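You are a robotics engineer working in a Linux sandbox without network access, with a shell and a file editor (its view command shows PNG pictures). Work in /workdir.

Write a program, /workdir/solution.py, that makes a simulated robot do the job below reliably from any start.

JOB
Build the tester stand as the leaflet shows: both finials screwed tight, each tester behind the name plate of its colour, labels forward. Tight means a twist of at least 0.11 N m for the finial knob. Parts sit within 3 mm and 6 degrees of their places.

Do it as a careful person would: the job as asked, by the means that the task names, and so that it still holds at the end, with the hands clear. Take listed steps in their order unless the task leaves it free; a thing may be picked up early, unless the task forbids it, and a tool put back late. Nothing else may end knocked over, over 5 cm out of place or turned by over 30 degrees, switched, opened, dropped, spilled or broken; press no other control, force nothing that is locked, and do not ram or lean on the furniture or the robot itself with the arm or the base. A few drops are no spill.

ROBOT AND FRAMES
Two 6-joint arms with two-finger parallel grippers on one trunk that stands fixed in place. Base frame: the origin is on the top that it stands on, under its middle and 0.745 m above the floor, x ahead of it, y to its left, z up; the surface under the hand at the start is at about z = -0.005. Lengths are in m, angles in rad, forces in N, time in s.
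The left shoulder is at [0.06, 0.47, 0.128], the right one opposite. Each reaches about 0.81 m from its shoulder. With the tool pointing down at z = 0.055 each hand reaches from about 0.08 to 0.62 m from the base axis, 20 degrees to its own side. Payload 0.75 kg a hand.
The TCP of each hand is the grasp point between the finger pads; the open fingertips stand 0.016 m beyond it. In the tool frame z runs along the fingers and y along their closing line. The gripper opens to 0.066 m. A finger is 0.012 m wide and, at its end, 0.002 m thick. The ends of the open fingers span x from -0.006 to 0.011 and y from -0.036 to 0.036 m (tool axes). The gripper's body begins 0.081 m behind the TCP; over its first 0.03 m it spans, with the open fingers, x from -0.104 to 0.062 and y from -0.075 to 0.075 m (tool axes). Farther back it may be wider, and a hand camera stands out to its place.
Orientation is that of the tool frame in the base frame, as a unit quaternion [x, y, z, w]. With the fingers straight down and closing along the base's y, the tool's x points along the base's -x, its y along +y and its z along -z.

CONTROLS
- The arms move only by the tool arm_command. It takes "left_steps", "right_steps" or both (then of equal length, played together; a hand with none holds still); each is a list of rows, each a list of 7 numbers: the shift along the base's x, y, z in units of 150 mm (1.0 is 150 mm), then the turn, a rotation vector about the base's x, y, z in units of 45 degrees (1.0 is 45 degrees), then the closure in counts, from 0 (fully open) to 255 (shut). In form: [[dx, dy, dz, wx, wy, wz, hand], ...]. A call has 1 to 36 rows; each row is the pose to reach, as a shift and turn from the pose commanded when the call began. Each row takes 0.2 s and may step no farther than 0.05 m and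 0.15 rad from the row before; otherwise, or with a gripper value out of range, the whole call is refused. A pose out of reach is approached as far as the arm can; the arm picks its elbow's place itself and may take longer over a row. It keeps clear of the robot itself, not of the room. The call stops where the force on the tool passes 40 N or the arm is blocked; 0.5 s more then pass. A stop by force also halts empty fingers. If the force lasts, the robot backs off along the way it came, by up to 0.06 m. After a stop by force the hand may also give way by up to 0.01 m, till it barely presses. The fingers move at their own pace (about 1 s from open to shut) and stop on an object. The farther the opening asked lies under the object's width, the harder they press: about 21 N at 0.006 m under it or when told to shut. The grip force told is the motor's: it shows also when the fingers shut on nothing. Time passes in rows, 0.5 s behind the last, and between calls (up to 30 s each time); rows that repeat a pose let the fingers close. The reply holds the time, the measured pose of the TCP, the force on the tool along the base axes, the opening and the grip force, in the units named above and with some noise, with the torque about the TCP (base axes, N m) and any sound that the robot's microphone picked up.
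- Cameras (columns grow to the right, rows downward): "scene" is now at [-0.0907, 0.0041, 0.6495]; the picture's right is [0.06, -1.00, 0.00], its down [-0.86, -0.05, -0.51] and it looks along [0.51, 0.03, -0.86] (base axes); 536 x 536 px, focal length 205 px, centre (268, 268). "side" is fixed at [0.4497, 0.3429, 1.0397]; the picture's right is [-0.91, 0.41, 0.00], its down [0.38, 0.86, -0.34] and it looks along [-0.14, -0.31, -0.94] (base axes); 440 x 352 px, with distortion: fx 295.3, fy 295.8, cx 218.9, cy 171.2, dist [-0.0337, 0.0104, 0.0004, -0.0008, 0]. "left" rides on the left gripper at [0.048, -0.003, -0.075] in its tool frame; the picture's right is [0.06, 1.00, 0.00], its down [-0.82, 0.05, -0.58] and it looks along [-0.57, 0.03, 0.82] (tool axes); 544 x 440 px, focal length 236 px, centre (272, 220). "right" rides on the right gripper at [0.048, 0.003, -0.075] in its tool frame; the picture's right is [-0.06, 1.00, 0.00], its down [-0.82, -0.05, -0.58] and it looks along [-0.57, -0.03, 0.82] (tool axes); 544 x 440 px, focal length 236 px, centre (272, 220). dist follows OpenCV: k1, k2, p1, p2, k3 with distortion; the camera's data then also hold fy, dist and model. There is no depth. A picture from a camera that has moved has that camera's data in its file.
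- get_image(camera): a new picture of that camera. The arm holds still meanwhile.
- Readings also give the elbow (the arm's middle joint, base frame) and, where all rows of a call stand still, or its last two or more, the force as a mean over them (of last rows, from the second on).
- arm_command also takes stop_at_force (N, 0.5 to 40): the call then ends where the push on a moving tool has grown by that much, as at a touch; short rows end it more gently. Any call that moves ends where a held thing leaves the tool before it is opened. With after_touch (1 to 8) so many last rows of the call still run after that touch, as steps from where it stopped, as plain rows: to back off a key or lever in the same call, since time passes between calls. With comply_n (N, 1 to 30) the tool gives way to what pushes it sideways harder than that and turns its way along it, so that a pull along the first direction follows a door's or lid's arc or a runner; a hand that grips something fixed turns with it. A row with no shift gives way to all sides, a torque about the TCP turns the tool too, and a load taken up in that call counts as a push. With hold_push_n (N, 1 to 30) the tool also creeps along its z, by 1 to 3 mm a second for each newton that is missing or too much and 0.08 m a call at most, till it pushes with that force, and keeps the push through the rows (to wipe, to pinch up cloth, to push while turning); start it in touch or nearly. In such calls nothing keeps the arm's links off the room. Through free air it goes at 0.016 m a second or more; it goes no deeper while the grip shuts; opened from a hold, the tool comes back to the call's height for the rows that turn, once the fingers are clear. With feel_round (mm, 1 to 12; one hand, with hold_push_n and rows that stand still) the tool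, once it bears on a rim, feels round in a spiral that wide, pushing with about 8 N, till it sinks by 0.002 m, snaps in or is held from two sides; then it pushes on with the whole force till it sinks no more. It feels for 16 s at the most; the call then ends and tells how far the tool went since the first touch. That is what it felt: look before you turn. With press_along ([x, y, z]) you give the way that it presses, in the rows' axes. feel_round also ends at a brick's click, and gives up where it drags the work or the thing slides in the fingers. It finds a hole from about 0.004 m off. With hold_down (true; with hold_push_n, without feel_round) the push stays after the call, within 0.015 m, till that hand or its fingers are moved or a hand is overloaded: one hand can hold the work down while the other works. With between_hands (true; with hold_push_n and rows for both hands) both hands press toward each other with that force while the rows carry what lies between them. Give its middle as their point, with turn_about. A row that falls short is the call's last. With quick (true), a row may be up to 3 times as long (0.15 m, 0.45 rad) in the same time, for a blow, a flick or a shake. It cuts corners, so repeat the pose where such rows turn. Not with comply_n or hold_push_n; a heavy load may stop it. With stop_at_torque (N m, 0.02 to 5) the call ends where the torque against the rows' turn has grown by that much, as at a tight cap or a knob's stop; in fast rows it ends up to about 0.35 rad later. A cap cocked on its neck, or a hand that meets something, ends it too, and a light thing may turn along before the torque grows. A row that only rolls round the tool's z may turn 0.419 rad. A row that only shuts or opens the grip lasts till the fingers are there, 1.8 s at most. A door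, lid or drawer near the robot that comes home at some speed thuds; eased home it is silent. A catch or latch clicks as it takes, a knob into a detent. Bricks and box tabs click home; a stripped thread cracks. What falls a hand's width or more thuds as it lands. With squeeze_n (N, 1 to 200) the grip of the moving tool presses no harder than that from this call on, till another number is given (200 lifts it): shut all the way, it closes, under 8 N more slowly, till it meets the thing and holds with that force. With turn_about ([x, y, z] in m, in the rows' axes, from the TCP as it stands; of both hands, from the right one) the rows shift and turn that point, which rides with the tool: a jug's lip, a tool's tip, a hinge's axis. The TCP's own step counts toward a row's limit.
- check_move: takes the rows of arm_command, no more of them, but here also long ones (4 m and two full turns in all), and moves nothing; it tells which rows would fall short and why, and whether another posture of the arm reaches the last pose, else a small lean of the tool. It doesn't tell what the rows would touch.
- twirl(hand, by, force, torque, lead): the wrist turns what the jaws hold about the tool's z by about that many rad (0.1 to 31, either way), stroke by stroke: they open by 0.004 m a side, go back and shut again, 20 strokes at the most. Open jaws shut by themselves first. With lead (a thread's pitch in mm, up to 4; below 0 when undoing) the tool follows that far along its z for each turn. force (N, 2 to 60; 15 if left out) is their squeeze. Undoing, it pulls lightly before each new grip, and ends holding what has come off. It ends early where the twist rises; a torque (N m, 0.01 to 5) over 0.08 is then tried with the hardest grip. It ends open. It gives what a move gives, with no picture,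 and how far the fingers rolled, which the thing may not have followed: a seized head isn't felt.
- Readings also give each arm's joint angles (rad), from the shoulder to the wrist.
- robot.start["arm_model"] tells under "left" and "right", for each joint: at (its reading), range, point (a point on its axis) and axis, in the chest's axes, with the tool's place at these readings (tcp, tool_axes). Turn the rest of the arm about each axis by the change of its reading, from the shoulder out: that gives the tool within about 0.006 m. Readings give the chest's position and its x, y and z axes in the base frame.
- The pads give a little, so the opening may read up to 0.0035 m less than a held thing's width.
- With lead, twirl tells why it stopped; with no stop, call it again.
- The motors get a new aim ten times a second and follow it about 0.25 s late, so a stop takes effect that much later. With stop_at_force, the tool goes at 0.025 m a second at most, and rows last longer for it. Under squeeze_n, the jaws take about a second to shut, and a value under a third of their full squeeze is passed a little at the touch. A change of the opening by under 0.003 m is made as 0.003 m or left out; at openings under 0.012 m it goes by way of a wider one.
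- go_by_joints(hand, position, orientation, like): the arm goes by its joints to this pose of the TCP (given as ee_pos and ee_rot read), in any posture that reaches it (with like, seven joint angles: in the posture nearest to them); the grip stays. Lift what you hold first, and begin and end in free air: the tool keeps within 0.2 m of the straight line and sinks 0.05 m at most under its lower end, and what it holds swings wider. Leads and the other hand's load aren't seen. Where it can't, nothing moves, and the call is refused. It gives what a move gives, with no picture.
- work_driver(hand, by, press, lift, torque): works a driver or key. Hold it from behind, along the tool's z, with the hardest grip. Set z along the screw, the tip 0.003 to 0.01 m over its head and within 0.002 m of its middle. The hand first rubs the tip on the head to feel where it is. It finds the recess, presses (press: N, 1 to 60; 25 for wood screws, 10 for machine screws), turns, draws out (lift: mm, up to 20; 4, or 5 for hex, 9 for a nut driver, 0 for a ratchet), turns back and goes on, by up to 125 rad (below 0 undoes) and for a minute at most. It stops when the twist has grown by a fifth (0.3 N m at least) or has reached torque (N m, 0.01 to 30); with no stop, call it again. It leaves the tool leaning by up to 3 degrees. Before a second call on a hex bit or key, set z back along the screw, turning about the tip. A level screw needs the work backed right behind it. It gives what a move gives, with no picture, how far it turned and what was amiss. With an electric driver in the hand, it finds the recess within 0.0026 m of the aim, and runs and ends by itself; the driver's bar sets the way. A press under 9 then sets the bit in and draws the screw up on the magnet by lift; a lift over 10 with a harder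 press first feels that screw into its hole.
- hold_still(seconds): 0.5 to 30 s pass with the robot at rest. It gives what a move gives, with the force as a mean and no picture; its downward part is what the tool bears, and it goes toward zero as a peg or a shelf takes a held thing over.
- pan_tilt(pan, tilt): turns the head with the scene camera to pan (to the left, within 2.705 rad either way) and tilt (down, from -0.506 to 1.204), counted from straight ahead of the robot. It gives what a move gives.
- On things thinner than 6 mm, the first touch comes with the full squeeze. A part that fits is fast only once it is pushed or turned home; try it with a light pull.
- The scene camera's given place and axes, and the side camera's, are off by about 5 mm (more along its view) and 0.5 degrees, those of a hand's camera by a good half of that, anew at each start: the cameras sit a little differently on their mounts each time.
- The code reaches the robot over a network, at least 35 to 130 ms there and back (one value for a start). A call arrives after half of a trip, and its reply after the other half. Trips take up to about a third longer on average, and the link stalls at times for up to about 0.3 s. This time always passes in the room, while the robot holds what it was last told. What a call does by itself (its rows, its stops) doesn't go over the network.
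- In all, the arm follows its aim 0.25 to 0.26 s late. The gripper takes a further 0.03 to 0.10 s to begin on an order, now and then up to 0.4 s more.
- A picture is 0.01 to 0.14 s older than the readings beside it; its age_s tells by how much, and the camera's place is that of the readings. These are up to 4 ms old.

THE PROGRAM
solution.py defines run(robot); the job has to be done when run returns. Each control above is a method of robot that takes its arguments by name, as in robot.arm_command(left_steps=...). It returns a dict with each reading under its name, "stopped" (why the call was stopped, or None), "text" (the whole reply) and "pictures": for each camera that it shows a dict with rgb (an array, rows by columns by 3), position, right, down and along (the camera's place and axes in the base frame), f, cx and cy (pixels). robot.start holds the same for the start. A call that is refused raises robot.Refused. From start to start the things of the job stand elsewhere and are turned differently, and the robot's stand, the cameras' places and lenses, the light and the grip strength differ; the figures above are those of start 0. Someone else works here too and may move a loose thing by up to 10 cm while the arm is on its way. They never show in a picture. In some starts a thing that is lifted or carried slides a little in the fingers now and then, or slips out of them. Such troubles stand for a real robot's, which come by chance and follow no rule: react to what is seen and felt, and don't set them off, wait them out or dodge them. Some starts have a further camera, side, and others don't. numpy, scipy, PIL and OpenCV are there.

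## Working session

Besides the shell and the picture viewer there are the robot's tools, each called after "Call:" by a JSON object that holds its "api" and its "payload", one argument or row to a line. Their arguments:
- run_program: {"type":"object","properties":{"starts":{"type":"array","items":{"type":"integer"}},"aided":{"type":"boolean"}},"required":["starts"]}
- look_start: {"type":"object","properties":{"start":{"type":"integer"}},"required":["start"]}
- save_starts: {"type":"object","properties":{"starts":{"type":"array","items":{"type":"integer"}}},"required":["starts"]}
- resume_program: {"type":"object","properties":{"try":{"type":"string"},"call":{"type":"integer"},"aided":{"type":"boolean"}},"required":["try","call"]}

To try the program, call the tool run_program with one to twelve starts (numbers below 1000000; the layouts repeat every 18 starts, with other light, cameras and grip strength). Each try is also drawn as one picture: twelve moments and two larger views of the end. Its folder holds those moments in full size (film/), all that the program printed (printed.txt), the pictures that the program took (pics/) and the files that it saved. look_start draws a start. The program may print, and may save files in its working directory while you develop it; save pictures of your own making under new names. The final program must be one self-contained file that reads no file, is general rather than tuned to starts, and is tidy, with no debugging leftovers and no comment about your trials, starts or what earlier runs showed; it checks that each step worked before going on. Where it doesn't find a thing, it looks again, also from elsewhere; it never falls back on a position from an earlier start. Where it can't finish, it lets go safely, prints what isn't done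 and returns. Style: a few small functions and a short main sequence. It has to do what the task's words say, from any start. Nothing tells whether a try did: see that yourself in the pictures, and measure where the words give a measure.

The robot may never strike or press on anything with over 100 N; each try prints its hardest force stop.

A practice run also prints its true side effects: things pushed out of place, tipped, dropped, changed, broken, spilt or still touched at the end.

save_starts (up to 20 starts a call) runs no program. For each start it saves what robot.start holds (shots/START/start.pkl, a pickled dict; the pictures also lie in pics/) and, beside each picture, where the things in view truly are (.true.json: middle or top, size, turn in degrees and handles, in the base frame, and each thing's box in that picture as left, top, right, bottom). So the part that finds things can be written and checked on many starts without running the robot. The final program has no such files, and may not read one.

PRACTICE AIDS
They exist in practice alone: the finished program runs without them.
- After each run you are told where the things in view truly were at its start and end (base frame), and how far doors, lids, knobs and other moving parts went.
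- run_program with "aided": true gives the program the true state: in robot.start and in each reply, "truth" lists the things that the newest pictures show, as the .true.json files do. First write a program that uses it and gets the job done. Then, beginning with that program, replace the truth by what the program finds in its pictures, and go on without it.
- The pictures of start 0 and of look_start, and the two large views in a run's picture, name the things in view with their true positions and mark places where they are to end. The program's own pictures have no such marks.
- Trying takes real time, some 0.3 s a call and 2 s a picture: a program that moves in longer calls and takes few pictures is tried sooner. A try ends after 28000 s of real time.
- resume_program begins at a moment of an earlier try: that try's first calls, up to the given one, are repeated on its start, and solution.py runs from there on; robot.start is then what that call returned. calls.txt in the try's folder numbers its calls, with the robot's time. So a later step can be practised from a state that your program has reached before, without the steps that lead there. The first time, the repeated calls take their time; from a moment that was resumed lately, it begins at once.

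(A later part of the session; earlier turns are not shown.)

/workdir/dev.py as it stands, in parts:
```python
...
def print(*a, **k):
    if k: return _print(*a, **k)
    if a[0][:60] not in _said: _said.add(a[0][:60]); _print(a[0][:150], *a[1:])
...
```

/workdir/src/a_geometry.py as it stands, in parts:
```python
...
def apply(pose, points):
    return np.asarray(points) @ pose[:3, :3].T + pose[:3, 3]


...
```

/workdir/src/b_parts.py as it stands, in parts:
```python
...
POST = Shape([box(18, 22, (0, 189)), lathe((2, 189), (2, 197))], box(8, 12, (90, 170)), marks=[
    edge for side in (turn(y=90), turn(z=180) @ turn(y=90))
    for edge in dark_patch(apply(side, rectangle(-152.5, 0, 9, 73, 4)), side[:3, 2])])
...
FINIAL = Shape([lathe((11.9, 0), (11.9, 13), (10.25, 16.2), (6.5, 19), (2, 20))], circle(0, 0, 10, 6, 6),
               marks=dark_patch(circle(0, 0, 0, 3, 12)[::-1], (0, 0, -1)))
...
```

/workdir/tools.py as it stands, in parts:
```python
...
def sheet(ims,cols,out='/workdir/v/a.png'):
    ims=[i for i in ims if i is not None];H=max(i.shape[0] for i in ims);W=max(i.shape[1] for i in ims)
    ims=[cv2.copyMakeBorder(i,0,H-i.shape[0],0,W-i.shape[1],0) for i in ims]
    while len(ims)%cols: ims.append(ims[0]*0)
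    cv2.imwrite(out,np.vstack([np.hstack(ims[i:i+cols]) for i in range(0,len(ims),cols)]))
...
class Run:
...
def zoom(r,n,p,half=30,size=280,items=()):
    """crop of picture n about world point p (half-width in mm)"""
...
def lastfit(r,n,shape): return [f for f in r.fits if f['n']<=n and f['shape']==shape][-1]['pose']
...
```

```bash
cd /workdir && cat src/j_handling.py; cat lg.sh tools.py
```

```text
# ---------------------------------------------------------------- picking and placing

PECKS = [(0, 0), (0, 0), *circle(0, 0, 0, 1.5, 6)[[0, 3, 1, 4, 2, 5], :2]]
TOUCH_FORCE, SEATING_TORQUE, FINIAL_TORQUE = 9, 0.06, 0.2
STROKE = 2.8  # rad to either side of the last joint's zero
FINIAL_FOOT = 22  # how far a finial's foot stands beyond the tool point as it is screwed
IN_HAND = spread([1.5, 0.8, 1.5], [0.8, 2, 0.5])


def look(cell, eyes, thing, holder):
    """Pictures from these arms' cameras, by which what bears the thing is located anew."""
    views = [arm.photograph() for arm in eyes]
    if holder:
        seen = [track(cell, cell.plinth, views[:1], spread([2, 2, 0.5], [0, 0, 0.5]))] + [align(cell, view) for view in views[1:]]
        if holder is cell.riser:
            seen.append(track(cell, holder, views, spread([1, 1, 0], 0)))
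        for post in cell.posts:
            if holder is post or thing is cell.header:
                seen.append(track(cell, post, views, spread([0.7, 0.7, 0], [1, 1, 0])))
        if len(eyes) > 1 and not any(seen):
            raise Trouble(f"the {holder.name} is not where it was")
    return views


def check_resting(cell, eyes, thing):
    """Locates a thing finely from where the hands are; it counts as lost if it isn't there."""
    views = look(cell, eyes, thing, thing.holder)
    if thing is cell.plinth:
        if not track(cell, thing, views, spread([5, 5, 1], [0, 0, 2])):
            raise Trouble("the plinth is not where it was")
    elif not confirm(cell, thing, [thing.pose], views, thing.sunk):
        cell.lose(thing, thing.pose)
        raise Trouble(f"the {thing.name} is not where it should be")
    if thing.shape is TESTER and is_upright(thing.pose):
        thing.pose = thing.pose @ read_label(cell, thing, thing.pose, views)
    log("SEEN", thing, thing.pose)  # LOG


def squared(grip, shape):
    """A held thing's pose in the tool, set flat against the pads."""
    across = unit(grip[1, :3] * [1, 1, 0]) if shape in ROUND else grip[1, :3].round()
    grip = twist([0, 0, 0, *np.cross(grip[:3, :3] @ across, [0, 1, 0])]) @ grip
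    return shift(y=-grip[1, 3] * (abs(grip[1, 3]) < 10)) @ grip


def check_held(cell, eyes, holder):
    """Locates the thing that the first arm holds and what it is to go on, in the same pictures."""
    arm, shape = eyes[0], eyes[0].load.shape
    views, tool = look(cell, eyes, arm.load, holder), arm.pose
    slack = IN_HAND * np.repeat([1, 0.01 if shape is FINIAL else 1], 3)
    firm, slid = (Fit(shape, tool @ squared(arm.grip, shape), views, slack * wider, cell.solids(), tool)
                  for wider in (1, [4, 1, 4, 2, 5, 3]))
    fit = slid if slid.quality > firm.quality + 0.06 else firm
    if fit.quality < 0.3:
        raise Trouble(f"the {arm.load.name} has shifted in the fingers")
    arm.grip = inv(tool) @ fit.pose @ turn(z=heading(inv(fit.pose) @ tool @ arm.grip) * (shape in ROUND))
    if shape is TESTER:
        arm.grip = arm.grip @ read_label(cell, arm.load, tool @ arm.grip, views)
    log("HELD", arm.load, tool @ arm.grip)  # LOG


def grasp(cell, arm, thing, grip):
    """Closes the hand on a thing, unless a close look shows that it needs another grip."""
    arm.other.park()
    arm.opening, planned = OPEN, thing.pose
    arm.travel(arm.links.joints_for(backed_off(planned @ grip.pose)))
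    check_resting(cell, [arm], thing)
    if (abs(difference(thing.pose, planned)) > spread(6, 8)).any():
        return False
    tool = thing.pose @ grip.pose
    arm.opening = min(grip.width + 16, OPEN)
    arm.approach(tool, way=way_out(tool), within=1.2)
    log("at grip", difference(arm.pose, tool) / spread(1, 1))  # LOG
    if norm(difference(arm.pose, tool)[:3]) > 5:
        raise Trouble(f"the hand does not get to the {thing.name}")
    arm.set_fingers(0)
    log("gripped", thing.name, round(arm.width, 1), difference(arm.pose, tool) / spread(1, 1))  # LOG
    if not max(grip.width - 5, 0.7) < arm.width < grip.width + 3:
        raise Trouble(f"the fingers missed the {thing.name}")
    arm.load, arm.grip = thing, shift(y=-(inv(arm.pose) @ tool)[1, 3]) @ inv(arm.pose) @ thing.pose
    return True


def sink(arm, most, step=5):
    """Lowers the hand till it, or what it holds, bears on something."""
    start = arm.pose
    for depth in np.arange(step, most + step, step):
        arm.slide(shift(z=-depth) @ start, step=5)
        log("   sink", depth, difference(arm.pose, start)[:3].round(1), arm.cell.readings[arm.side + "_contact_force"])  # LOG
        if (arm.pose - start)[2, 3] + depth > 2.5 and arm.cell.readings[arm.side + "_contact_force"][2] > TOUCH_FORCE:
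            break
    arm.follow([arm.q])


def bring_observer(arm, goal, depth):
    """Has the other hand's camera watch the place where the held thing goes in, if it can."""
    foot = arm.load.shape.points[arm.load.shape.points[:, 2] == 0]
    seated = goal @ inv(arm.grip)
    room = [solid for tool in (arm.pose, seated, backed_off(seated)) for solid in arm.solids(arm.links.joints_for(tool))]
    if arm.load.shape is FINIAL:
        room += [(PALM, seated @ turn(z=angle)) for angle in range(0, 360, 45)]
    try:
        points = apply(shift(z=depth + 15) @ goal, foot)
        arm.other.look_at([*points, *np.minimum(points, [np.inf, np.inf, 80])], 280 + goal[2, 3] / 4, 25 * arm.other.sign, 35, avoid=room)
        return [arm.other]
    except Trouble:
        return []


def between_posts(cell, goal):
    """The header card's pose between the tops of the posts, which have play in their sockets."""
    left, right = (apply(post.pose, (0, 0, 180))[:2] for post in cell.posts)
    return shift(*(left + right) / 2, goal[2, 3]) @ turn(z=np.arctan2(*(right - left)[::-1]) / DEG)


def insert(cell, arm, spot):
    """Carries the held thing to a spot and lowers it, again and again till the cameras show it in."""
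    thing, (goal, depth, holder) = arm.load, spot
    foot = thing.shape.points[thing.shape.points[:, 2] == 0]
    on_holder = inv(holder.pose) @ goal if holder else None

    def sighted_goal():
        check_held(cell, eyes, holder)
        pose = holder.pose @ on_holder if holder else spot.pose
        return between_posts(cell, pose) if holder and thing is cell.header else pose

    arm.travel(arm.links.joints_for(shift(z=depth + LIFT) @ goal @ inv(arm.grip)))
    eyes = [arm] + (bring_observer(arm, goal, depth) if holder and depth else [])
    for peck in PECKS:
        tool = shift(*peck) @ sighted_goal() @ inv(arm.grip)
        if cell.gap(hand_solids(tool, arm.width), cell.solids(), 0) < -3:
            raise Trouble(f"the {thing.name} sits too far askew in the fingers")
        arm.approach(shift(z=depth + 3.5) @ tool, arm.grip[:3, 3], within=0.6 if depth else 2)
        log("hover", difference(arm.pose @ arm.grip, tool @ arm.grip) / spread(1, 1))  # LOG
        sink(arm, depth + 16, 5 if depth < 30 else 7)
        goal = sighted_goal()
        off = apply(arm.pose @ arm.grip, foot) - apply(goal, foot)
        aside, above = norm(off[:, :2].mean(0)), off[:, 2].max()
        log("down", thing.name, "aside %.1f above %.1f" % (aside, above), difference(arm.pose @ arm.grip, goal) / spread(1, 1))  # LOG
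        if not depth or aside < 4 and above < min(1.5 + depth / 2, 8):
            cell.move(thing, goal)
            thing.sunk, thing.holder = depth, holder
            return eyes
        arm.slide(shift(z=depth + LIFT - above) @ arm.pose, step=8)
    raise Trouble(f"the {thing.name} does not go in")


def over_stud(arm, post, height):
    """The tool, wound back for a stroke, when the foot of its finial is so high over a post at this pose."""
    tool = shift(*apply(post, (0, 0, 189 + height + FINIAL_FOOT))) @ pointing(0, 0)
    return tool @ turn(z=(-STROKE - arm.links.joints_for(tool)[5]) / DEG)


def start_thread(cell, arm, post):
    """Turns the held finial on a post's stud till the post follows a light pull to the side."""
    finial = arm.load
    arm.travel(arm.links.joints_for(over_stud(arm, post.pose, STUD_LENGTH + LIFT)))
    eyes = [arm] + bring_observer(arm, over_stud(arm, post.pose, 0) @ arm.grip, STUD_LENGTH)
    for peck in PECKS:
        check_held(cell, eyes, post)
        tool = shift(*peck) @ over_stud(arm, post.pose, STUD_LENGTH - FINIAL_FOOT) @ shift(*-arm.grip[:3, 3])
        arm.approach(shift(z=3.5) @ tool, arm.grip[:3, 3])
        log("hover", difference(arm.pose, tool) / spread(1, 1), arm.grip[:3, 3])  # LOG
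        finial.pose, finial.sunk, finial.holder = finial.seat
        arm.slide(shift(z=-8) @ arm.pose, step=3)
        arm.roll(STROKE)
        turned = tool @ turn(z=2 * STROKE / DEG)
        for aside in (0, -8):
            arm.slide(shift(*6 * UP + aside * cell.plinth.pose[:3, 1]) @ turned, step=3)
        look(cell, eyes, finial, post)
        log("pulled", apply(inv(post.pose) @ arm.pose, arm.grip[:3, 3]), difference(arm.pose, turned)[:3], cell.readings[arm.side + "_contact_force"])  # LOG
        if norm(apply(inv(post.pose) @ arm.pose, arm.grip[:3, 3])[:2]) < 3:
            arm.slide(turned, step=3)
            return eyes
        arm.roll(-STROKE)
        arm.slide(shift(z=16) @ tool, step=5)
        finial.sunk, finial.holder = 0, None
    raise Trouble(f"the {finial.name} does not catch its thread")


def screw_tight(cell, arm):
    """Runs a finial down stroke by stroke, till it withstands the short turns that begin a stroke."""
    def twist_after(angle):
        arm.roll(angle - STROKE)
        log("   twist", angle, cell.readings[arm.side + "_ft_torque"][2])  # LOG
        return cell.readings[arm.side + "_ft_torque"][2]

    finial, friction = arm.load, []
    for _ in range(14):
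        arm.set_fingers(42)
        friction.append(abs(twist_after(0)))
        arm.slide(over_stud(arm, finial.holder.seat.pose, 10))
        arm.approach(over_stud(arm, finial.holder.seat.pose, 0), within=1.2)
        arm.set_fingers(0)
        if arm.width < 15:
            raise Trouble(f"the {finial.name} has come off")
        if any(twist_after(angle) > np.mean(friction) + FINIAL_TORQUE for angle in (0.1, 0.15, 0.2, 0.26)):
            finial.is_tight = True
            return
        arm.roll(STROKE, stop_at_torque=SEATING_TORQUE)
        log("stroke", round(arm.q[5], 2), cell.readings[arm.side + "_ft_torque"][2], apply(inv(finial.pose), arm.pose[:3, 3]), round(arm.width, 1))  # LOG
    raise Trouble(f"the {finial.name} does not get tight")


def let_go(arm):
    """Opens a little and backs away."""
    arm.load = None
    arm.set_fingers(min(arm.width + 16, OPEN))
    arm.slide(backed_off(arm.pose), step=10, rest=0)
    arm.set_fingers(OPEN)
    arm.trim()


def transfer(cell, thing, move):
    """Takes a thing to the move's spot or, if it doesn't go in there, back to where it was."""
    arm, origin, eyes = move.arm, thing.spot, [move.arm]
    if thing.holder not in cell.posts:
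        thing.sunk, thing.holder, thing.is_tight = 0, None, False
        arm.slide(shift(z=origin.depth + LIFT + 4) @ arm.pose, step=6)
        arm.trim()
        try:
            eyes = start_thread(cell, arm, thing.base) if move.spot.holder in cell.posts else insert(cell, arm, move.spot)
        except Trouble:
            if arm.width > 0.7 and not thing.sunk:
                arm.other.park()
                insert(cell, arm, origin)
                let_go(arm)
            raise
    if thing.holder in cell.posts:
        screw_tight(cell, arm)
    let_go(arm)
    check_resting(cell, eyes, thing)


def bring(cell, thing):
    """Gets a thing into its place, in as many moves as that takes."""
    for _ in range(8):
        log("STATE", cell, thing)  # LOG
        if thing.pose is None:
            raise Trouble(f"the {thing.name} is not to be found")
        goal = waiting_spot(cell, thing) if thing.shape is FINIAL and not thing.base.is_done else thing.seat
        if thing.is_done or goal is None:
            return
        move = plan(cell, thing, goal)
        thing.failed_grips.append((move.arm, thing.pose @ move.grip.pose))
        if grasp(cell, move.arm, thing, move.grip):
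            transfer(cell, thing, move)
        thing.failed_grips.pop()
    raise Trouble(f"the {thing.name} does not come right")


def draw_near(cell, plinth):
    """Slides the plinth, which is too heavy to carry, to where both hands can work on it."""
    for _ in range(4):
        by = plinth_slide(cell)
        if by is None:
            return
        _, arm, grip, (goal, *_) = plan(cell, plinth, Spot(moved(plinth.pose, by), 0, None))
        if grasp(cell, arm, plinth, grip):
            lag, steps = np.zeros(6), 2 + int(max(abs(by) / spread(35, 12)))
            for share in [*np.linspace(1, 0, steps)[1:], 0]:
                wanted = moved(goal, -by * share)
                arm.slide(shift(z=3) @ moved(wanted, lag) @ inv(arm.grip), step=6)
                plinth.pose = level(arm.pose @ arm.grip, cell.table)
                if track(cell, plinth, [arm.photograph()], spread(4, [2, 2, 4])):
                    plinth.pose = level(plinth.pose, cell.table)
                    arm.grip = arm.grip @ inv(level(arm.pose @ arm.grip, cell.table)) @ plinth.pose
                lag = np.clip(lag + 0.7 * difference(wanted, plinth.pose), -spread(12, 4), spread(12, 4))
                log("slid", difference(plinth.pose, wanted) / spread(1, 1), difference(arm.pose @ arm.grip, plinth.pose)[2].round(1), round(arm.width, 1), cell.readings[arm.side + "_contact_force"])  # LOG
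            arm.slide(plinth.pose @ inv(arm.grip), step=6)
            let_go(arm)
            check_resting(cell, [arm], plinth)


def clear_hands(cell):
    """Sets down whatever is still held, and notes what was dropped."""
    for arm in cell.arms:
        if arm.load not in (None, cell.plinth):
            if arm.width > 0.7 and not arm.load.sunk:
                sink(arm, arm.pose[2, 3], 8)
            cell.lose(arm.load, arm.pose)
        if arm.opening < OPEN:
            let_go(arm)
#!/bin/bash
# lg.sh run start from to [extra-exclude-regex]
grep -v -E "sight_plinth|colour|survey|${5:-zzzz}" /workdir/runs/$(printf %03d $1)_start$2/log.txt | awk -F'[][]' -v a=$3 -v b=$4 '$2>=a && $2<=b' | sed -E 's/ +/ /g; s/\[ /[/g; s/ \]/]/g; s/-?0\. /0 /g; s/np.float64|array//g; s/ moved / /; s/\(the readings.*measured one//' | cut -c1-${W:-190}
import glob,pickle,sys
exec(''.join(open(f).read() for f in sorted(glob.glob('/workdir/src/[a-y]_*.py'))))
np.set_printoptions(precision=2,suppress=True,linewidth=150)
def draw(view,items,scale=1,crop=None,flip=True):
    im=view.rgb[:,:,::-1].clip(0,255).astype('u1');im=cv2.resize(im,None,fx=scale,fy=scale,interpolation=cv2.INTER_CUBIC);allp=[]
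    for k,(sh,po,*scr) in enumerate(items):
        o=Outline(view,sh,po,po,scr[0] if scr else ())
        for u in o.pixels: cv2.circle(im,tuple(np.rint((u+.5)*scale-.5).astype(int).tolist()),1,[(0,0,255),(0,255,0),(255,255,0)][k%3],-1)
        allp.append(view.project(apply(po,sh.middle)))
    if crop:
        c=np.clip(allp[0]*scale,crop/2,np.array(im.shape[1::-1])-crop/2).astype(int);im=im[c[1]-crop//2:c[1]+crop//2,c[0]-crop//2:c[0]+crop//2]
    return np.ascontiguousarray(im[::-1,::-1] if flip else im)
def sheet(ims,cols,out='/workdir/v/a.png'):
    ims=[i for i in ims if i is not None];H=max(i.shape[0] for i in ims);W=max(i.shape[1] for i in ims)
    ims=[cv2.copyMakeBorder(i,0,H-i.shape[0],0,W-i.shape[1],0) for i in ims]
    while len(ims)%cols: ims.append(ims[0]*0)
    cv2.imwrite(out,np.vstack([np.hstack(ims[i:i+cols]) for i in range(0,len(ims),cols)]))
def campose(c):
    T=np.eye(4);T[:3,:3]=Rotation.from_matrix(np.c_[c['right'],c['down'],c['along']]).as_matrix();T[:3,3]=np.array(c['position'])*1000;return T
def eepose(r,s):
    T=np.eye(4);T[:3,:3]=Rotation.from_quat(r[s+'_ee_rot']).as_matrix();T[:3,3]=np.array(r[s+'_ee_pos'])*1000;return T
def tri(obs):
    A=np.zeros((3,3));b=np.zeros(3)
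    for v,uv in obs:
        d=unit(v.pose[:3,:3]@np.r_[(np.array(uv)-v.centre)/v.focal,1]);M=np.eye(3)-np.outer(d,d);A+=M;b+=M@v.pose[:3,3]
    return np.linalg.solve(A,b)
def onplane(v,uv,z):
    d=v.pose[:3,:3]@np.r_[(np.array(uv)-v.centre)/v.focal,1];return v.pose[:3,3]+d*(z-v.pose[2,3])/d[2]

import json,os
class Run:
    def __init__(s,n=None,k='*'):
        s.dir=sorted(glob.glob('/workdir/runs/*'))[-1] if n is None else glob.glob('/workdir/runs/%03d_start%s'%(int(n),k))[0]
        s.__dict__.update(pickle.load(open(s.dir+'/log.pkl','rb')));s.k=int(s.dir.split('start')[1]);s.cache={}
        fs=sorted((int(os.path.basename(f).split('_')[0]),f) for f in glob.glob(s.dir+'/pics/*.png'));ns=[i+1 for i,c in enumerate(s.calls) if c['name']=='get_image']
        s.files=dict(zip(ns[::-1],[f for _,f in fs][::-1]))
        s.links=[Linkage((60,y,128)) for y in(470,-470)]
        for l,e in zip(s.links,s.errors): l.errors=e
    def view(s,n,cal=False):
        e=[v for v in s.views if v['n']==n][0];f=s.files[n]
        v=View(dict(e['pic'],rgb=cv2.imread(f)[:,:,::-1]),e['pose'],[(eval(a),p) for a,p in e['screens']]);v.n=n;v.side=f.split('_')[-1][:-4]
        if v.side!='scene':
            i=v.side=='right';k=s.links[i];v.q=k.read_joints(campose(e['pic'])@inv(s.mounts[i]));v.tool=k.true_pose(v.q)
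            if cal:
                p=v.tool@s.mounts[i]@twist(k.errors[-6:]);v.screens=[(a,p@inv(v.pose)@b) for a,b in v.screens];v.pose=p
        return v
    def truth(s,n=None):
        return s.calls[n-1]['r']['truth'] if n else json.load(open(glob.glob(f'/workdir/shots/{s.k%18}/pics/*scene.true.json')[0]))['things']
    def showfit(s,i,scale=1,crop=None,nv=3):
        f=s.fits[i];out=[]
        for n,p in f['views'][:nv]:
            v=s.view(n);v.screens=[(a,p@inv(v.pose)@b) for a,b in v.screens];v.pose=p
            out.append(label(draw(v,[(eval(f['shape']),f['pose'],[(eval(a),b) for a,b in f['screens']])],scale,crop,v.side!='scene'),f"fit{i} pic{n} q{f['quality']:.2f}"))
        return out
    def pic(s,n,scale=1):
        f=s.files[n];im=cv2.imread(f)
        if 'scene' not in f and 'side' not in f: im=im[::-1,::-1]
        return label(cv2.resize(im,None,fx=scale,fy=scale,interpolation=cv2.INTER_AREA if scale<1 else cv2.INTER_CUBIC),f.split('/')[-1][:-4])
def label(im,t):
    im=np.ascontiguousarray(im);cv2.putText(im,str(t),(4,14),0,.45,(0,255,255),1);return im
def fake_cell(r):
    class R: start=r.start
    c=Cell(R)
    for a,e in zip(c.arms,r.errors): a.links.errors=e.copy()
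    return c
def surveyed(n,k):
    r=Run(n,k);c=fake_cell(r);S=[];V=[]
    for f in r.fits:
        if f['who']=='sight_plinth':
            m,p=f['views'][0];v=r.view(m);v.arm=c.arms[v.side=='right'];V.append(v)
            if f['count']>120 and f['quality']>.45:
                g=Fit(PLINTH,f['pose'],[v],spread(8,3.5),frame=v.pose);c.plinth.pose=shift(*g.pose[:3,3])@turn(z=heading(g.pose))
                S.append((v,inv(g.pose)@v.pose,np.linalg.cholesky(inv(9*inv(g.information)+np.diag(spread(.3,.06)**2))).T))
    calibrate(c,S)
    for v in V: v.correct(v.arm.camera(v.q))
    o=r.view(r.views[0]['n']);f=Fit(PLINTH,c.plinth.pose,[o],spread(8,.7),frame=o.pose);o.correct(c.plinth.pose@inv(f.pose)@o.pose)
    c.table=c.plinth.pose[2,3]
    return r,c,o,V
LINK=LOWER_LINK
for _f in('a','b'):
    if os.path.exists(f'/workdir/v/{_f}.png'): os.remove(f'/workdir/v/{_f}.png')

def furnished(n,k):
    r,c,o,V=surveyed(n,k)
    for sh,ar,re in((LEAFLET,(530,0),(120,150)),(MATS['left'],(330,270),(130,130)),(MATS['right'],(330,-290),(130,130))):
        f=find_large(sh,o,(*ar,c.table),re,range(-116,-63,2));g=Fit(sh,f.pose,V,spread([4,4,0],[0,0,1]),c.solids());c.scenery.append((sh,g.pose))
    return r,c,o,V
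def tpose(t): return shift(*np.r_[t['centre'][:2],t['foot_top_z'][0]]*1000)@turn(z=t['yaw'])
def log(*a): pass
def restored(r,things=None,scenery=None,n=None):
    c=fake_cell(r);c.readings=dict([k for k in r.calls[:n] if 'left_ee_pos' in k['r']][-1]['r'])
    c.scenery=[(eval(a),p) for a,p in scenery or r.scenery]
    for t,(nm,sh,p,*x) in zip(c.things,things or r.things):
        t.pose=p
        if x: t.sunk=x[0]
    c.table=c.plinth.pose[2,3]
    for a in c.arms: a.trim()
    return c
def zoom(r,n,p,half=30,size=280,items=()):
    """crop of picture n about world point p (half-width in mm)"""
    v=r.view(n);fs=[q for f in r.fits for m,q in f['views'] if m==n]
    if fs: v.correct(fs[-1])
    p=np.array(p,float);u=v.project(p[None])[0];s=size/2/(half*v.focal/apply(inv(v.pose),p)[2])
    if s<0 or not((u>0).all() and (u<v.size).all()): return None
    M=np.array([[-s,0,size/2+s*u[0]],[0,-s,size/2+s*u[1]]]);im=cv2.warpAffine(cv2.imread(r.files[n]),M,(size,size),flags=cv2.INTER_CUBIC)
    im=(255*(im/255.)**.75).astype('u1')
    for k,(sh,po) in enumerate(items):
        for w in Outline(v,sh,po,po,()).pixels: cv2.circle(im,tuple(np.rint(M@np.r_[w,1]).astype(int).tolist()),1,[(0,0,255),(0,255,0),(255,255,0)][k%3],-1)
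    return label(im,f'{r.k}:{n}')
def lastfit(r,n,shape): return [f for f in r.fits if f['n']<=n and f['shape']==shape][-1]['pose']
def fitviews(r,f):
    out=[]
    for n,p in f['views']:
        v=r.view(n);v.correct(p);out.append(v)
    return out,[(eval(a),b) for a,b in f['screens']]
```

```bash
cd /workdir && for s in 23 26 28 30; do echo == $s; grep -E "twist|stroke|pulled" runs/022_start$s/log.txt | sed -E 's/ +/ /g' | awk '{ if ($2=="twist") printf "%s:%s ", $3,$4; else print }' | cut -c1-170; echo; done
```

```text
== 23
[367] pulled [ 0.27 1.2 199.62] [-3.4 2.88 2.26] [5.9, -7.6, -0.3]
0:-0.06 0.1:0.03 0.15:0.09 0.2:0.08 0.26:0.09 [382] stroke 2.79 0.08 [-0.66 5.76 21.62] 23.9
0:-0.06 0.1:0.12 0.15:0.04 0.2:0.11 0.26:0.1 [397] stroke 2.79 0.08 [-2.07 7.09 21.2 ] 23.6
0:-0.06 0.1:0.08 0.15:0.09 0.2:0.09 0.26:0.12 [411] stroke 2.78 0.09 [ 0.55 6.87 21.85] 23.9
0:-0.04 0.1:0.1 0.15:0.09 0.2:0.06 0.26:0.09 [425] stroke 2.79 0.1 [-0.19 6.24 22.87] 23.9
0:-0.1 0.1:0.12 0.15:0.07 0.2:0.12 0.26:0.08 [438] stroke 2.79 0.12 [ 0.06 6.69 20.67] 23.6
0:-0.06 0.1:0.13 0.15:0.06 0.2:0.14 0.26:0.1 [452] stroke 1.4 -0.08 [ 2.29 7.46 20.38] 23.9
0:-0.07 0.1:0.36 [493] pulled [ -0.56 -0.29 196.59] [-4.4 -0.52 0.25] [3.7, 2.1, -6.2]
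0:-0.07 0.1:0.07 0.15:0.08 0.2:0.04 0.26:0.08 [507] stroke 2.8 0.08 [ 1.61 -2.02 20.11] 23.2
0:-0.07 0.1:0.09 0.15:0.08 0.2:0.09 0.26:0.09 [521] stroke 2.8 0.08 [-1.61 -2.25 21.28] 23.6
0:-0.07 0.1:0.11 0.15:0.12 0.2:0.07 0.26:0.09 [535] stroke 2.8 0.11 [ 1.39 0.45 20.85] 24.2
0:-0.09 0.1:0.09 0.15:0.11 0.2:0.11 0.26:0.08 [548] stroke 2.8 0.11 [-1.3 -2.84 22.18] 23.6
0:-0.06 0.1:0.11 0.15:0.11 0.2:0.11 0.26:0.08 [564] stroke 2.79 0.12 [-1.1 -2.11 21.92] 23.6
0:-0.09 0.1:0.09 0.15:0.11 0.2:0.1 0.26:0.08 [577] stroke 1.32 -0.07 [ 2.18 -2.52 22.3 ] 24.2
0:-0.08 0.1:0.21 0.15:0.15 0.2:0.29 

== 26
[302] pulled [ -0.91 -1.16 199.02] [-4.45 1.08 1.9 ] [8.0, -7.9, -1.4]
0:-0.06 0.1:0.08 0.15:0.13 0.2:0.11 0.26:0.13 [316] stroke 2.79 0.09 [-0.06 -4.06 22.84] 24.0
0:-0.08 0.1:0.09 0.15:0.1 0.2:0.08 0.26:0.06 [330] stroke 2.78 0.12 [-1.1 -6.49 19.76] 24.0
0:-0.03 0.1:0.14 0.15:0.09 0.2:0.09 0.26:0.1 [344] stroke 2.79 0.08 [-0.38 -4.88 20.92] 23.8
0:-0.08 0.1:0.08 0.15:0.12 0.2:0.14 0.26:0.11 [358] stroke 2.79 0.09 [-0.96 -7.13 20.68] 24.0
0:-0.08 0.1:0.08 0.15:0.06 0.2:0.09 0.26:0.11 [371] stroke 2.78 0.11 [-0.2 -5.22 21.92] 24.3
0:-0.08 0.1:0.11 0.15:0.09 0.2:0.1 0.26:0.08 [384] stroke 1.45 -0.09 [-2.32 -5.97 21.27] 23.8
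0:-0.1 0.1:0.38 [425] pulled [ 0.1 0.28 198.91] [-4.59 -2.15 2.41] [3.3, 4.2, -2.3]
0:-0.08 0.1:0.1 0.15:0.1 0.2:0.08 0.26:0.14 [442] stroke 2.78 0.1 [ 1.65 -2.54 21.74] 24.3
0:-0.07 0.1:0.1 0.15:0.1 0.2:0.12 0.26:0.08 [456] stroke 2.78 0.06 [ 1.91 -1.79 22.31] 23.8
0:-0.05 0.1:0.1 0.15:0.1 0.2:0.11 0.26:0.09 [470] stroke 2.78 0.08 [ 2.63 -3.81 19.41] 24.0
0:-0.06 0.1:0.1 0.15:0.1 0.2:0.09 0.26:0.08 [484] stroke 2.78 0.1 [ 0.53 -1.22 22.64] 24.3
0:-0.12 0.1:0.07 0.15:0.1 0.2:0.09 0.26:0.1 [497] stroke 2.78 0.15 [ 2.46 -3.94 21.38] 23.8
0:-0.05 0.1:0.1 0.15:0.06 0.2:0.08 0.26:0.11 [512] stroke 1.46 -0.24 [-0.49 -2.41 19.69] 24.3
0:-0.05 0.1:0.31 

== 28
[662] pulled [ 1.12 1.47 201.68] [-4.07 1.92 4.31] [6.1, -5.9, 0.0]
0:-0.05 0.1:0.09 0.15:0.13 0.2:0.12 0.26:0.1 [676] stroke 2.79 0.1 [ 2.28 10.07 19.88] 23.7
0:-0.1 0.1:0.11 0.15:0.13 0.2:0.12 0.26:0.13 [690] stroke 2.79 0.12 [ 2.25 7.95 19. ] 23.9
0:-0.06 0.1:0.14 0.15:0.08 0.2:0.14 0.26:0.08 [703] stroke 2.78 0.12 [ 3.43 11.23 20.08] 23.4
0:-0.1 0.1:0.07 0.15:0.12 0.2:0.11 0.26:0.06 [717] stroke 2.79 0.11 [ 5.08 8.96 20.17] 23.9
0:-0.06 0.1:0.12 0.15:0.13 0.2:0.11 0.26:0.1 [731] stroke 2.78 0.14 [ 1.18 10.66 20.04] 23.9
0:-0.05 0.1:0.12 0.15:0.09 0.2:0.09 0.26:0.11 [745] stroke 1.46 -0.08 [ 4.07 7.91 18.8 ] 23.7
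0:-0.06 0.1:0.46 [786] pulled [ -0.86 0.17 199.96] [-4.58 -3.36 3.21] [6.8, 6.9, -1.0]
0:-0.07 0.1:0.09 0.15:0.11 0.2:0.09 0.26:0.11 [800] stroke 2.79 0.14 [-1.8 4.9 21.65] 23.9
0:-0.03 0.1:0.1 0.15:0.11 0.2:0.09 0.26:0.04 [814] stroke 2.79 0.07 [-3.32 6.19 19.7 ] 23.9
0:-0.05 0.1:0.08 0.15:0.09 0.2:0.12 0.26:0.14 [828] stroke 2.79 0.08 [-2.09 5.21 19.91] 23.4
0:-0.11 0.1:0.08 0.15:0.12 0.2:0.09 0.26:0.1 [841] stroke 2.79 0.09 [-3.24 6.2 21.01] 23.9
0:-0.04 0.1:0.1 0.15:0.12 0.2:0.12 0.26:0.11 [856] stroke 2.79 0.1 [-2.55 3.34 21.66] 23.9
0:-0.09 0.1:0.1 0.15:0.08 0.2:0.09 0.26:0.09 [870] stroke 1.39 -0.04 [-2.89 5.29 18.53] 23.7
0:-0.05 0.1:0.43 

== 30
[487] pulled [ 0.58 0.37 199.26] [ 3.87 -3.53 2.02] [-0.8, 11.0, -1.9]
0:-0.07 0.1:0.09 0.15:0.08 0.2:0.08 0.26:0.07 [500] stroke 2.79 0.08 [-1.32 5.37 20.37] 23.6
0:-0.06 0.1:0.12 0.15:0.07 0.2:0.11 0.26:0.06 [514] stroke 2.8 0.13 [-1.12 6.22 20.82] 24.1
0:-0.06 0.1:0.11 0.15:0.06 0.2:0.13 0.26:0.1 [529] stroke 2.8 0.08 [-1.67 6.36 19.13] 24.0
0:-0.05 0.1:0.07 0.15:0.1 0.2:0.09 0.26:0.05 [543] stroke 2.8 0.11 [-0.18 4.86 18.7 ] 23.7
0:-0.08 0.1:0.09 0.15:0.09 0.2:0.07 0.26:0.06 [557] stroke 2.8 0.08 [-1.45 7.37 19.64] 24.1
0:-0.05 0.1:0.11 0.15:0.1 0.2:0.12 0.26:0.06 [572] stroke 1.51 -0.21 [ 0.51 5.07 18.78] 23.7
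0:-0.05 0.1:0.14 0.15:0.28 [615] pulled [ 0.41 -1.75 199.22] [ 4.66 -3.8 1.3 ] [-6.3, 9.0, -5.4]
0:-0.1 0.1:0.12 0.15:0.1 0.2:0.1 0.26:0.14 [629] stroke 2.79 0.16 [ 3.43 2.75 21.31] 23.7
0:-0.08 0.1:0.14 0.15:0.1 0.2:0.11 0.26:0.11 [643] stroke 2.79 0.12 [ 3.21 4.49 21.34] 24.1
0:-0.11 0.1:0.09 0.15:0.09 0.2:0.11 0.26:0.07 [657] stroke 2.79 0.11 [ 3.6 2.23 20.11] 23.6
0:-0.11 0.1:0.09 0.15:0.08 0.2:0.15 0.26:0.09 [671] stroke 2.79 0.08 [ 3.18 5.01 22.14] 24.1
0:-0.05 0.1:0.1 0.15:0.14 0.2:0.07 0.26:0.1 [687] stroke 2.79 0.13 [ 3.1 3.18 23.94] 24.2
0:-0.07 0.1:0.11 0.15:0.11 0.2:0.13 0.26:0.1 [701] stroke 1.47 -0.19 [ 3.19 2.91 21.21] 23.8
0:-0.07 0.1:0.35 
```

```bash
cd /workdir && ./lg.sh 22 22 560 660 | cut -c1-170
```

```text
[562] fit 364 track PLINTH q 0.81 n 194 [-0.42 -0.85 -0.22 0 0 -0.49]
[562] fit 365 align PLINTH q 0.83 n 110 [-0.34 0.16 0.18 0.01 0.05 0.12]
[562] fit 366 track POST q 0.55 n 184 [0.19 -0.3 -0.01 -0.25 -2.37 -0.05]
[567] hover [0.62 0.24 5.17 0.42 0.11 0.04] [2.11 -0.2 14.55]
[574] fit 369 track PLINTH q 0.86 n 136 [-0.2 -0.05 0.07 0 0 0.03]
[574] fit 370 align PLINTH q 0.82 n 110 [-0.16 0.22 0.14 0.02 0.04 0.11]
[574] fit 371 track POST q 0.56 n 196 [0.39 0.28 0.01 0.55 -0.19 0.01]
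[574] pulled [2.63 9.19 199.83] [-6.97 -0.24 2.71] [4.3, 7.7, 1.3]
[579] fit 372 track PLINTH q 0.80 n 202 [0.22 -0.22 -0.05 0 0 -0.03]
[579] fit 373 align PLINTH q 0.82 n 110 [-0.38 0.45 0.12 0.03 0.06 0.12]
[579] fit 374 track POST q 0.57 n 209 [-0.01 0.22 0.01 -0.39 0.14 -0.]
[584] hover [0.17 -0.08 4.71 0.58 0.04 -0.08] [2.88 -0.21 13.79]
[591] fit 377 track PLINTH q 0.87 n 136 [-0.39 0.46 0.09 0 0 0.01]
[591] fit 378 align PLINTH q 0.82 n 110 [-0.1 0.02 0.05 0 0.04 0.11]
[591] fit 379 track POST q 0.59 n 201 [-0.12 0.05 0 0.46 0.25 0.01]
[591] pulled [2.7 8.46 200.24] [-7.23 -1.05 3.26] [3.8, 7.0, 1.8]
[596] fit 380 track PLINTH q 0.80 n 201 [0.43 -0.27 -0.01 0 0 0.]
[596] fit 381 align PLINTH q 0.82 n 110 [-0.51 0.23 0.08 0.02 0.06 0.09]
[596] fit 382 track POST q 0.58 n 205 [0 0.07 0 -0.41 -0.11 -0.01]
[602] hover [0.98 -0.14 4.95 0.37 -0.04 -0.04] [3.14 -0.31 12.83]
[609] fit 385 track PLINTH q 0.87 n 146 [0.65 -0.46 0.09 0 0 -0.41]
[609] fit 386 align PLINTH q 0.83 n 110 [-0.24 0.24 0.09 0.02 0.03 0.08]
[609] fit 387 track POST q 0.54 n 175 [-0.4 -0.22 -0.01 0.53 1.92 0.05]
[609] pulled [3.96 16.49 197.89] [-7.8 0.29 1.32] [3.3, 7.7, 2.3]
[614] fit 388 track PLINTH q 0.80 n 204 [0.32 -0.13 0.04 0 0 -0.02]
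[614] fit 389 align PLINTH q 0.82 n 110 [-0.41 0.33 0.02 0.01 0.05 0.1]
[614] fit 390 track POST q 0.55 n 209 [0.14 0.23 0.01 -0.23 -0.07 0.]
[620] hover [0.66 0.5 6.37 0.68 -0.54 -0.12] [3.79 -0.28 10.95]
[627] fit 393 track PLINTH q 0.83 n 154 [-0.06 0.06 0.04 0 0 -0.]
[627] fit 394 align PLINTH q 0.82 n 110 [-0.33 0.32 -0.08 0.02 0.05 0.12]
[627] fit 395 track POST q 0.58 n 191 [-0.08 0.11 0 0.34 -1.71 -0.05]
[627] pulled [1.54 0.9 201.43] [-4.03 -1.86 4.47] [4.3, 5.1, 7.6]
[629] REPLY arm_command None ['heard: thud']
[631] twist 0 -0.07
[633] TROUBLE the finial of the right post has come off ['persist', 'persist', 'bring', 'transfer', 'screw_tight']
```

```bash
cd /workdir && ./lg.sh 22 22 535 562 | cut -c1-170; cat > t25.py <<'E'
from tools import *
r=Run(22,22)
ims=[]
for n in (562,574,579,591,596,609,614,627):
    p=lastfit(r,n,'POST'); f=lastfit(r,n,'FINIAL')
    for m in (n-1,n):
        ims.append(zoom(r,m,apply(p,(0,0,195)),40,240,[(POST,p)]))
sheet(ims,6)
E
python3 t25.py
```

```text
[540] fit 353 track PLINTH q 0.85 n 159 [0.03 0.17 0.09 0 0 0.03]
[540] fit 354 align PLINTH q 0.83 n 109 [-0.34 0.01 -0.12 0.03 0.03 0.09]
[540] fit 355 track POST q 0.55 n 201 [0.07 0.23 0 0.51 -0.7 -0.01]
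[540] pulled [0.54 6.17 201.94] [-6.82 -1.85 4.93] [3.5, 6.0, 6.5]
[545] fit 356 track PLINTH q 0.80 n 197 [0.24 -0.03 -0.18 0 0 -0.05]
[545] fit 357 align PLINTH q 0.82 n 110 [-0.54 0 0.04 0.02 0.06 0.11]
[545] fit 358 track POST q 0.55 n 193 [-0.08 -0.09 0 -0.52 1.14 0.03]
[550] hover [0.31 0.42 6.42 0.73 -0.29 0.25] [2.53 -0.48 15.58]
[557] fit 361 track PLINTH q 0.85 n 141 [-0.23 0.06 0.19 0 0 0.14]
[557] fit 362 align PLINTH q 0.82 n 109 [-0.05 0.09 -0.05 0.02 0.03 0.1]
[557] fit 363 track POST q 0.57 n 181 [-0.67 -0.22 0 0.27 0.74 0.01]
[557] pulled [3.55 17.49 194.34] [-15.4 0.94 -2.03] [1.5, 7.9, 2.6]
[562] fit 364 track PLINTH q 0.81 n 194 [-0.42 -0.85 -0.22 0 0 -0.49]
[562] fit 365 align PLINTH q 0.83 n 110 [-0.34 0.16 0.18 0.01 0.05 0.12]
[562] fit 366 track POST q 0.55 n 184 [0.19 -0.3 -0.01 -0.25 -2.37 -0.05]
```

View /workdir/v/a.png

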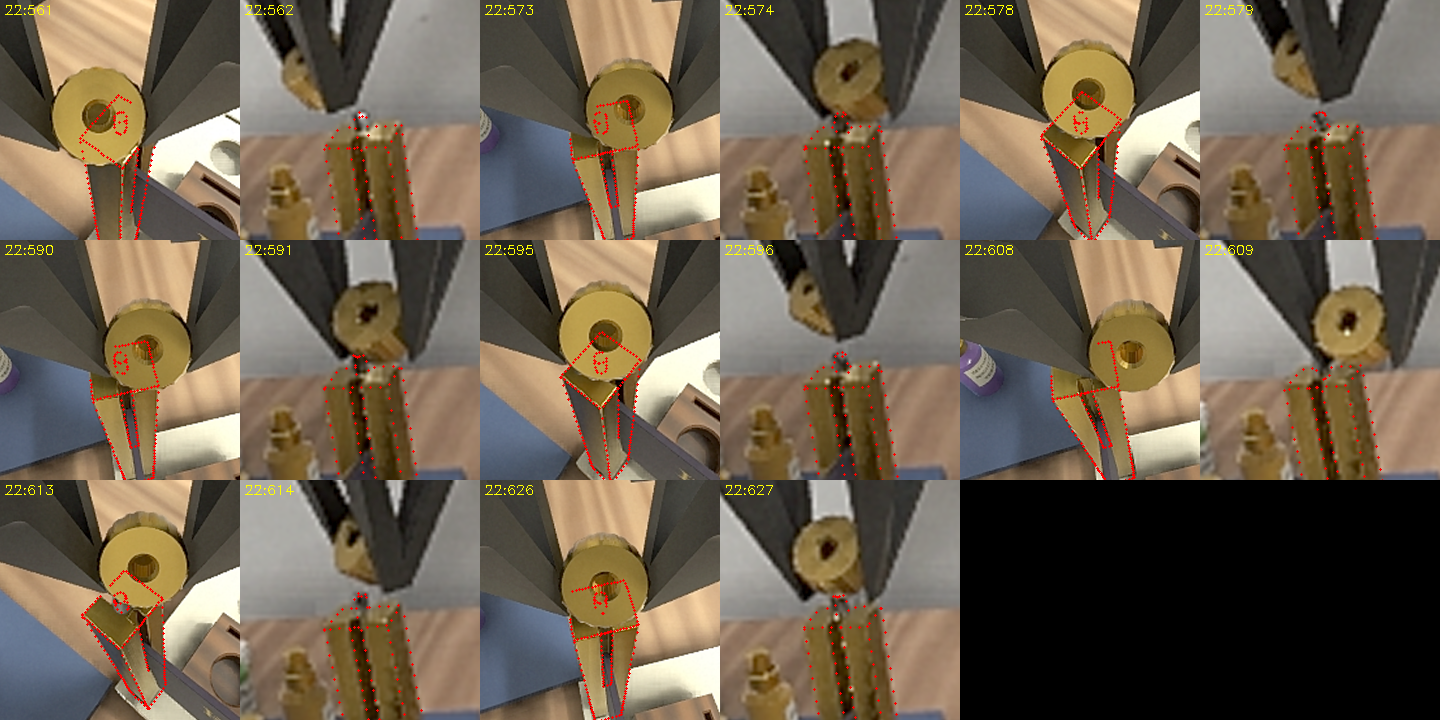

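```bash
cd /workdir && grep -E "SURVEY|finial" runs/022_start22/log.txt | awk -F'[][]' '$2<=545' | sed -E 's/ +/ /g' | cut -c1-150 | awk '!/colour/ || /score 0\.[4-9]/' | tail -42; cat > t25.py <<'E'
from tools import *
r=Run(22,22)
ims=[]
for f in r.fits:
    if f['shape']=='FINIAL' and 485<f['n']<560 and f['views']:
        print(f['n'],f['who'],f['quality'].round(2),f['pose'][:3,3],f['pose'][2,2].round(2))
seen=set()
for f in r.fits:
    if f['shape']=='FINIAL' and 485<f['n']<560 and f['views']:
        for m,_ in f['views']:
            if m not in seen:
                seen.add(m); ims.append(zoom(r,m,apply(f['pose'],(0,0,10)),35,240,[(FINIAL,f['pose'])]))
sheet(ims,6)
E
python3 t25.py
```

```text
[53] finial of the left post colour 0.98 q 0.53 score 0.41 6 [ 289.96 -131.95 23.08] -0.01
[53] finial of the left post colour 0.79 q 0.53 score 0.41 6 [ 287.02 -147.98 22.51] 0.02
[53] finial of the right post colour 0.76 q 0.47 score 0.47 4 [367.08 351. 51.64] 1.0
[53] finial of the right post colour 0.94 q 0.76 score 0.65 6 [ 290.15 -140.22 28.43] -1.0
[53] finial of the right post colour 0.74 q 0.40 score 0.40 6 [372.09 290.71 49.95] 1.0
[53] SURVEY missing [] finials [(array([ 290., -140., 14.]), np.float64(1.0)), (array([ 290., -140., 28.]), np.float64(-1.0))]
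[78] plan finial of the left post 16 14 0.16
[81] TROUBLE the finial of the left post is not where it should be ['persist', 'persist', 'bring', 'grasp', 'check_resting']
[120] finial of the right post colour 0.92 q 0.66 score 0.54 5 [ 290.27 -140.55 27.55] -1.0
[120] STOCK lost ['finial of the left post']
[120] finial of the left post colour 0.92 q 0.63 score 0.63 6 [ 359.56 -341.61 14.39] 1.0
[120] finial of the left post colour 0.74 q 0.45 score 0.45 3 [368.07 351.11 50.21] 1.0
[120] finial of the left post colour 0.95 q 0.44 score 0.44 2 [ 491.28 -118.86 13.42] 1.0
[120] finial of the left post colour 0.95 q 0.57 score 0.44 5 [ 360.02 -341.31 23.42] -1.0
[120] finial of the left post colour 0.93 q 0.63 score 0.63 6 [ 359.58 -341.59 14.4 ] 1.0
[120] finial of the left post colour 0.94 q 0.59 score 0.46 6 [ 359.23 -341.4 29.58] -1.0
[120] finial of the left post colour 0.95 q 0.55 score 0.43 6 [ 361.5 -349.48 21.95] 0.0
[120] finial of the left post colour 0.95 q 0.53 score 0.41 6 [ 365.01 -348.7 19.87] 0.03
[120] finial of the left post colour 0.94 q 0.55 score 0.43 6 [ 367.08 -341.54 22.15] 0.02
[120] finial of the left post colour 0.86 q 0.57 score 0.45 6 [ 366.96 -339.93 21.87] 0.02
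[120] finial of the left post colour 0.83 q 0.56 score 0.44 6 [ 366.28 -337.44 22.87] 0.03
[120] plan finial of the left post 9 14 0.08
[122] finial of the left post colour 0.76 q 0.69 score 0.69 1 [ 359.98 -341.83 16.23] 1.0
[130] gripped finial of the left post 23.8 [-0.1 -0.58 -0.33 -0.41 0.05 -0.15]
[141] down finial of the left post aside 0.7 above 1.9 [-0.69 -0.17 1.82 -0.15 0.5 0.26]
[145] finial of the left post colour 0.76 q 0.62 score 0.62 1 [329.65 0.38 0.7 ] 1.0
[145] plan finial of the right post 4 9 inf
[147] finial of the right post colour 0.91 q 0.61 score 0.46 1 [ 290.52 -140.35 27.36] -1.0
[157] gripped finial of the right post 24.1 [-1.93 -0.13 2.03 0.44 -0.46 -0.42]
[169] down finial of the right post aside 0.6 above 2.2 [-0.13 -0.55 2.18 -0.16 -0.07 -0.04]
[173] plan finial of the right post 6 9 0.19
[176] finial of the right post colour 0.90 q 0.65 score 0.53 1 [ 123.13 -192.71 12.77] 0.01
[182] gripped finial of the right post 23.5 [ 0.33 -0.1 0.67 0.01 0.35 0.05]
[198] down finial of the right post aside 7.0 above -0.2 [-5.02 4.85 -0.3 0.58 0.03 0.06]
[202] finial of the right post colour 0.52 q 0.63 score 0.63 1 [ 125.67 -185.92 1.05] 1.0
[352] plan finial of the left post 18 2 0.1
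[355] finial of the left post colour 0.91 q 0.58 score 0.58 1 [329.29 0.95 1.35] 1.0
[361] gripped finial of the left post 23.8 [ 0.16 0.39 -0.74 -0.2 0.03 0.35]
[492] finial of the left post colour 0.87 q 0.52 score 0.52 2 [220.47 139.65 195.77] 1.0
[492] plan finial of the right post 14 2 0.08
[495] finial of the right post colour 0.62 q 0.67 score 0.67 1 [ 128. -183.94 1.49] 1.0
[501] gripped finial of the right post 23.5 [ 0.54 -0.2 0.43 -0.15 -0.4 0.05]
492 confirm 0.52 [220.47 139.65 195.77] 1.0
495 confirm 0.67 [ 128.   -183.94    1.49] 1.0
507 <genexpr> 0.53 [247.12 -85.1  230.31] 1.0
507 <genexpr> 0.55 [247.13 -84.75 230.87] 1.0
527 <genexpr> 0.6 [239.88 -90.36 214.3 ] 1.0
527 <genexpr> 0.6 [239.9  -90.32 214.41] 1.0
545 <genexpr> 0.58 [242.95 -92.72 210.49] 1.0
545 <genexpr> 0.58 [242.96 -92.72 210.49] 1.0
```

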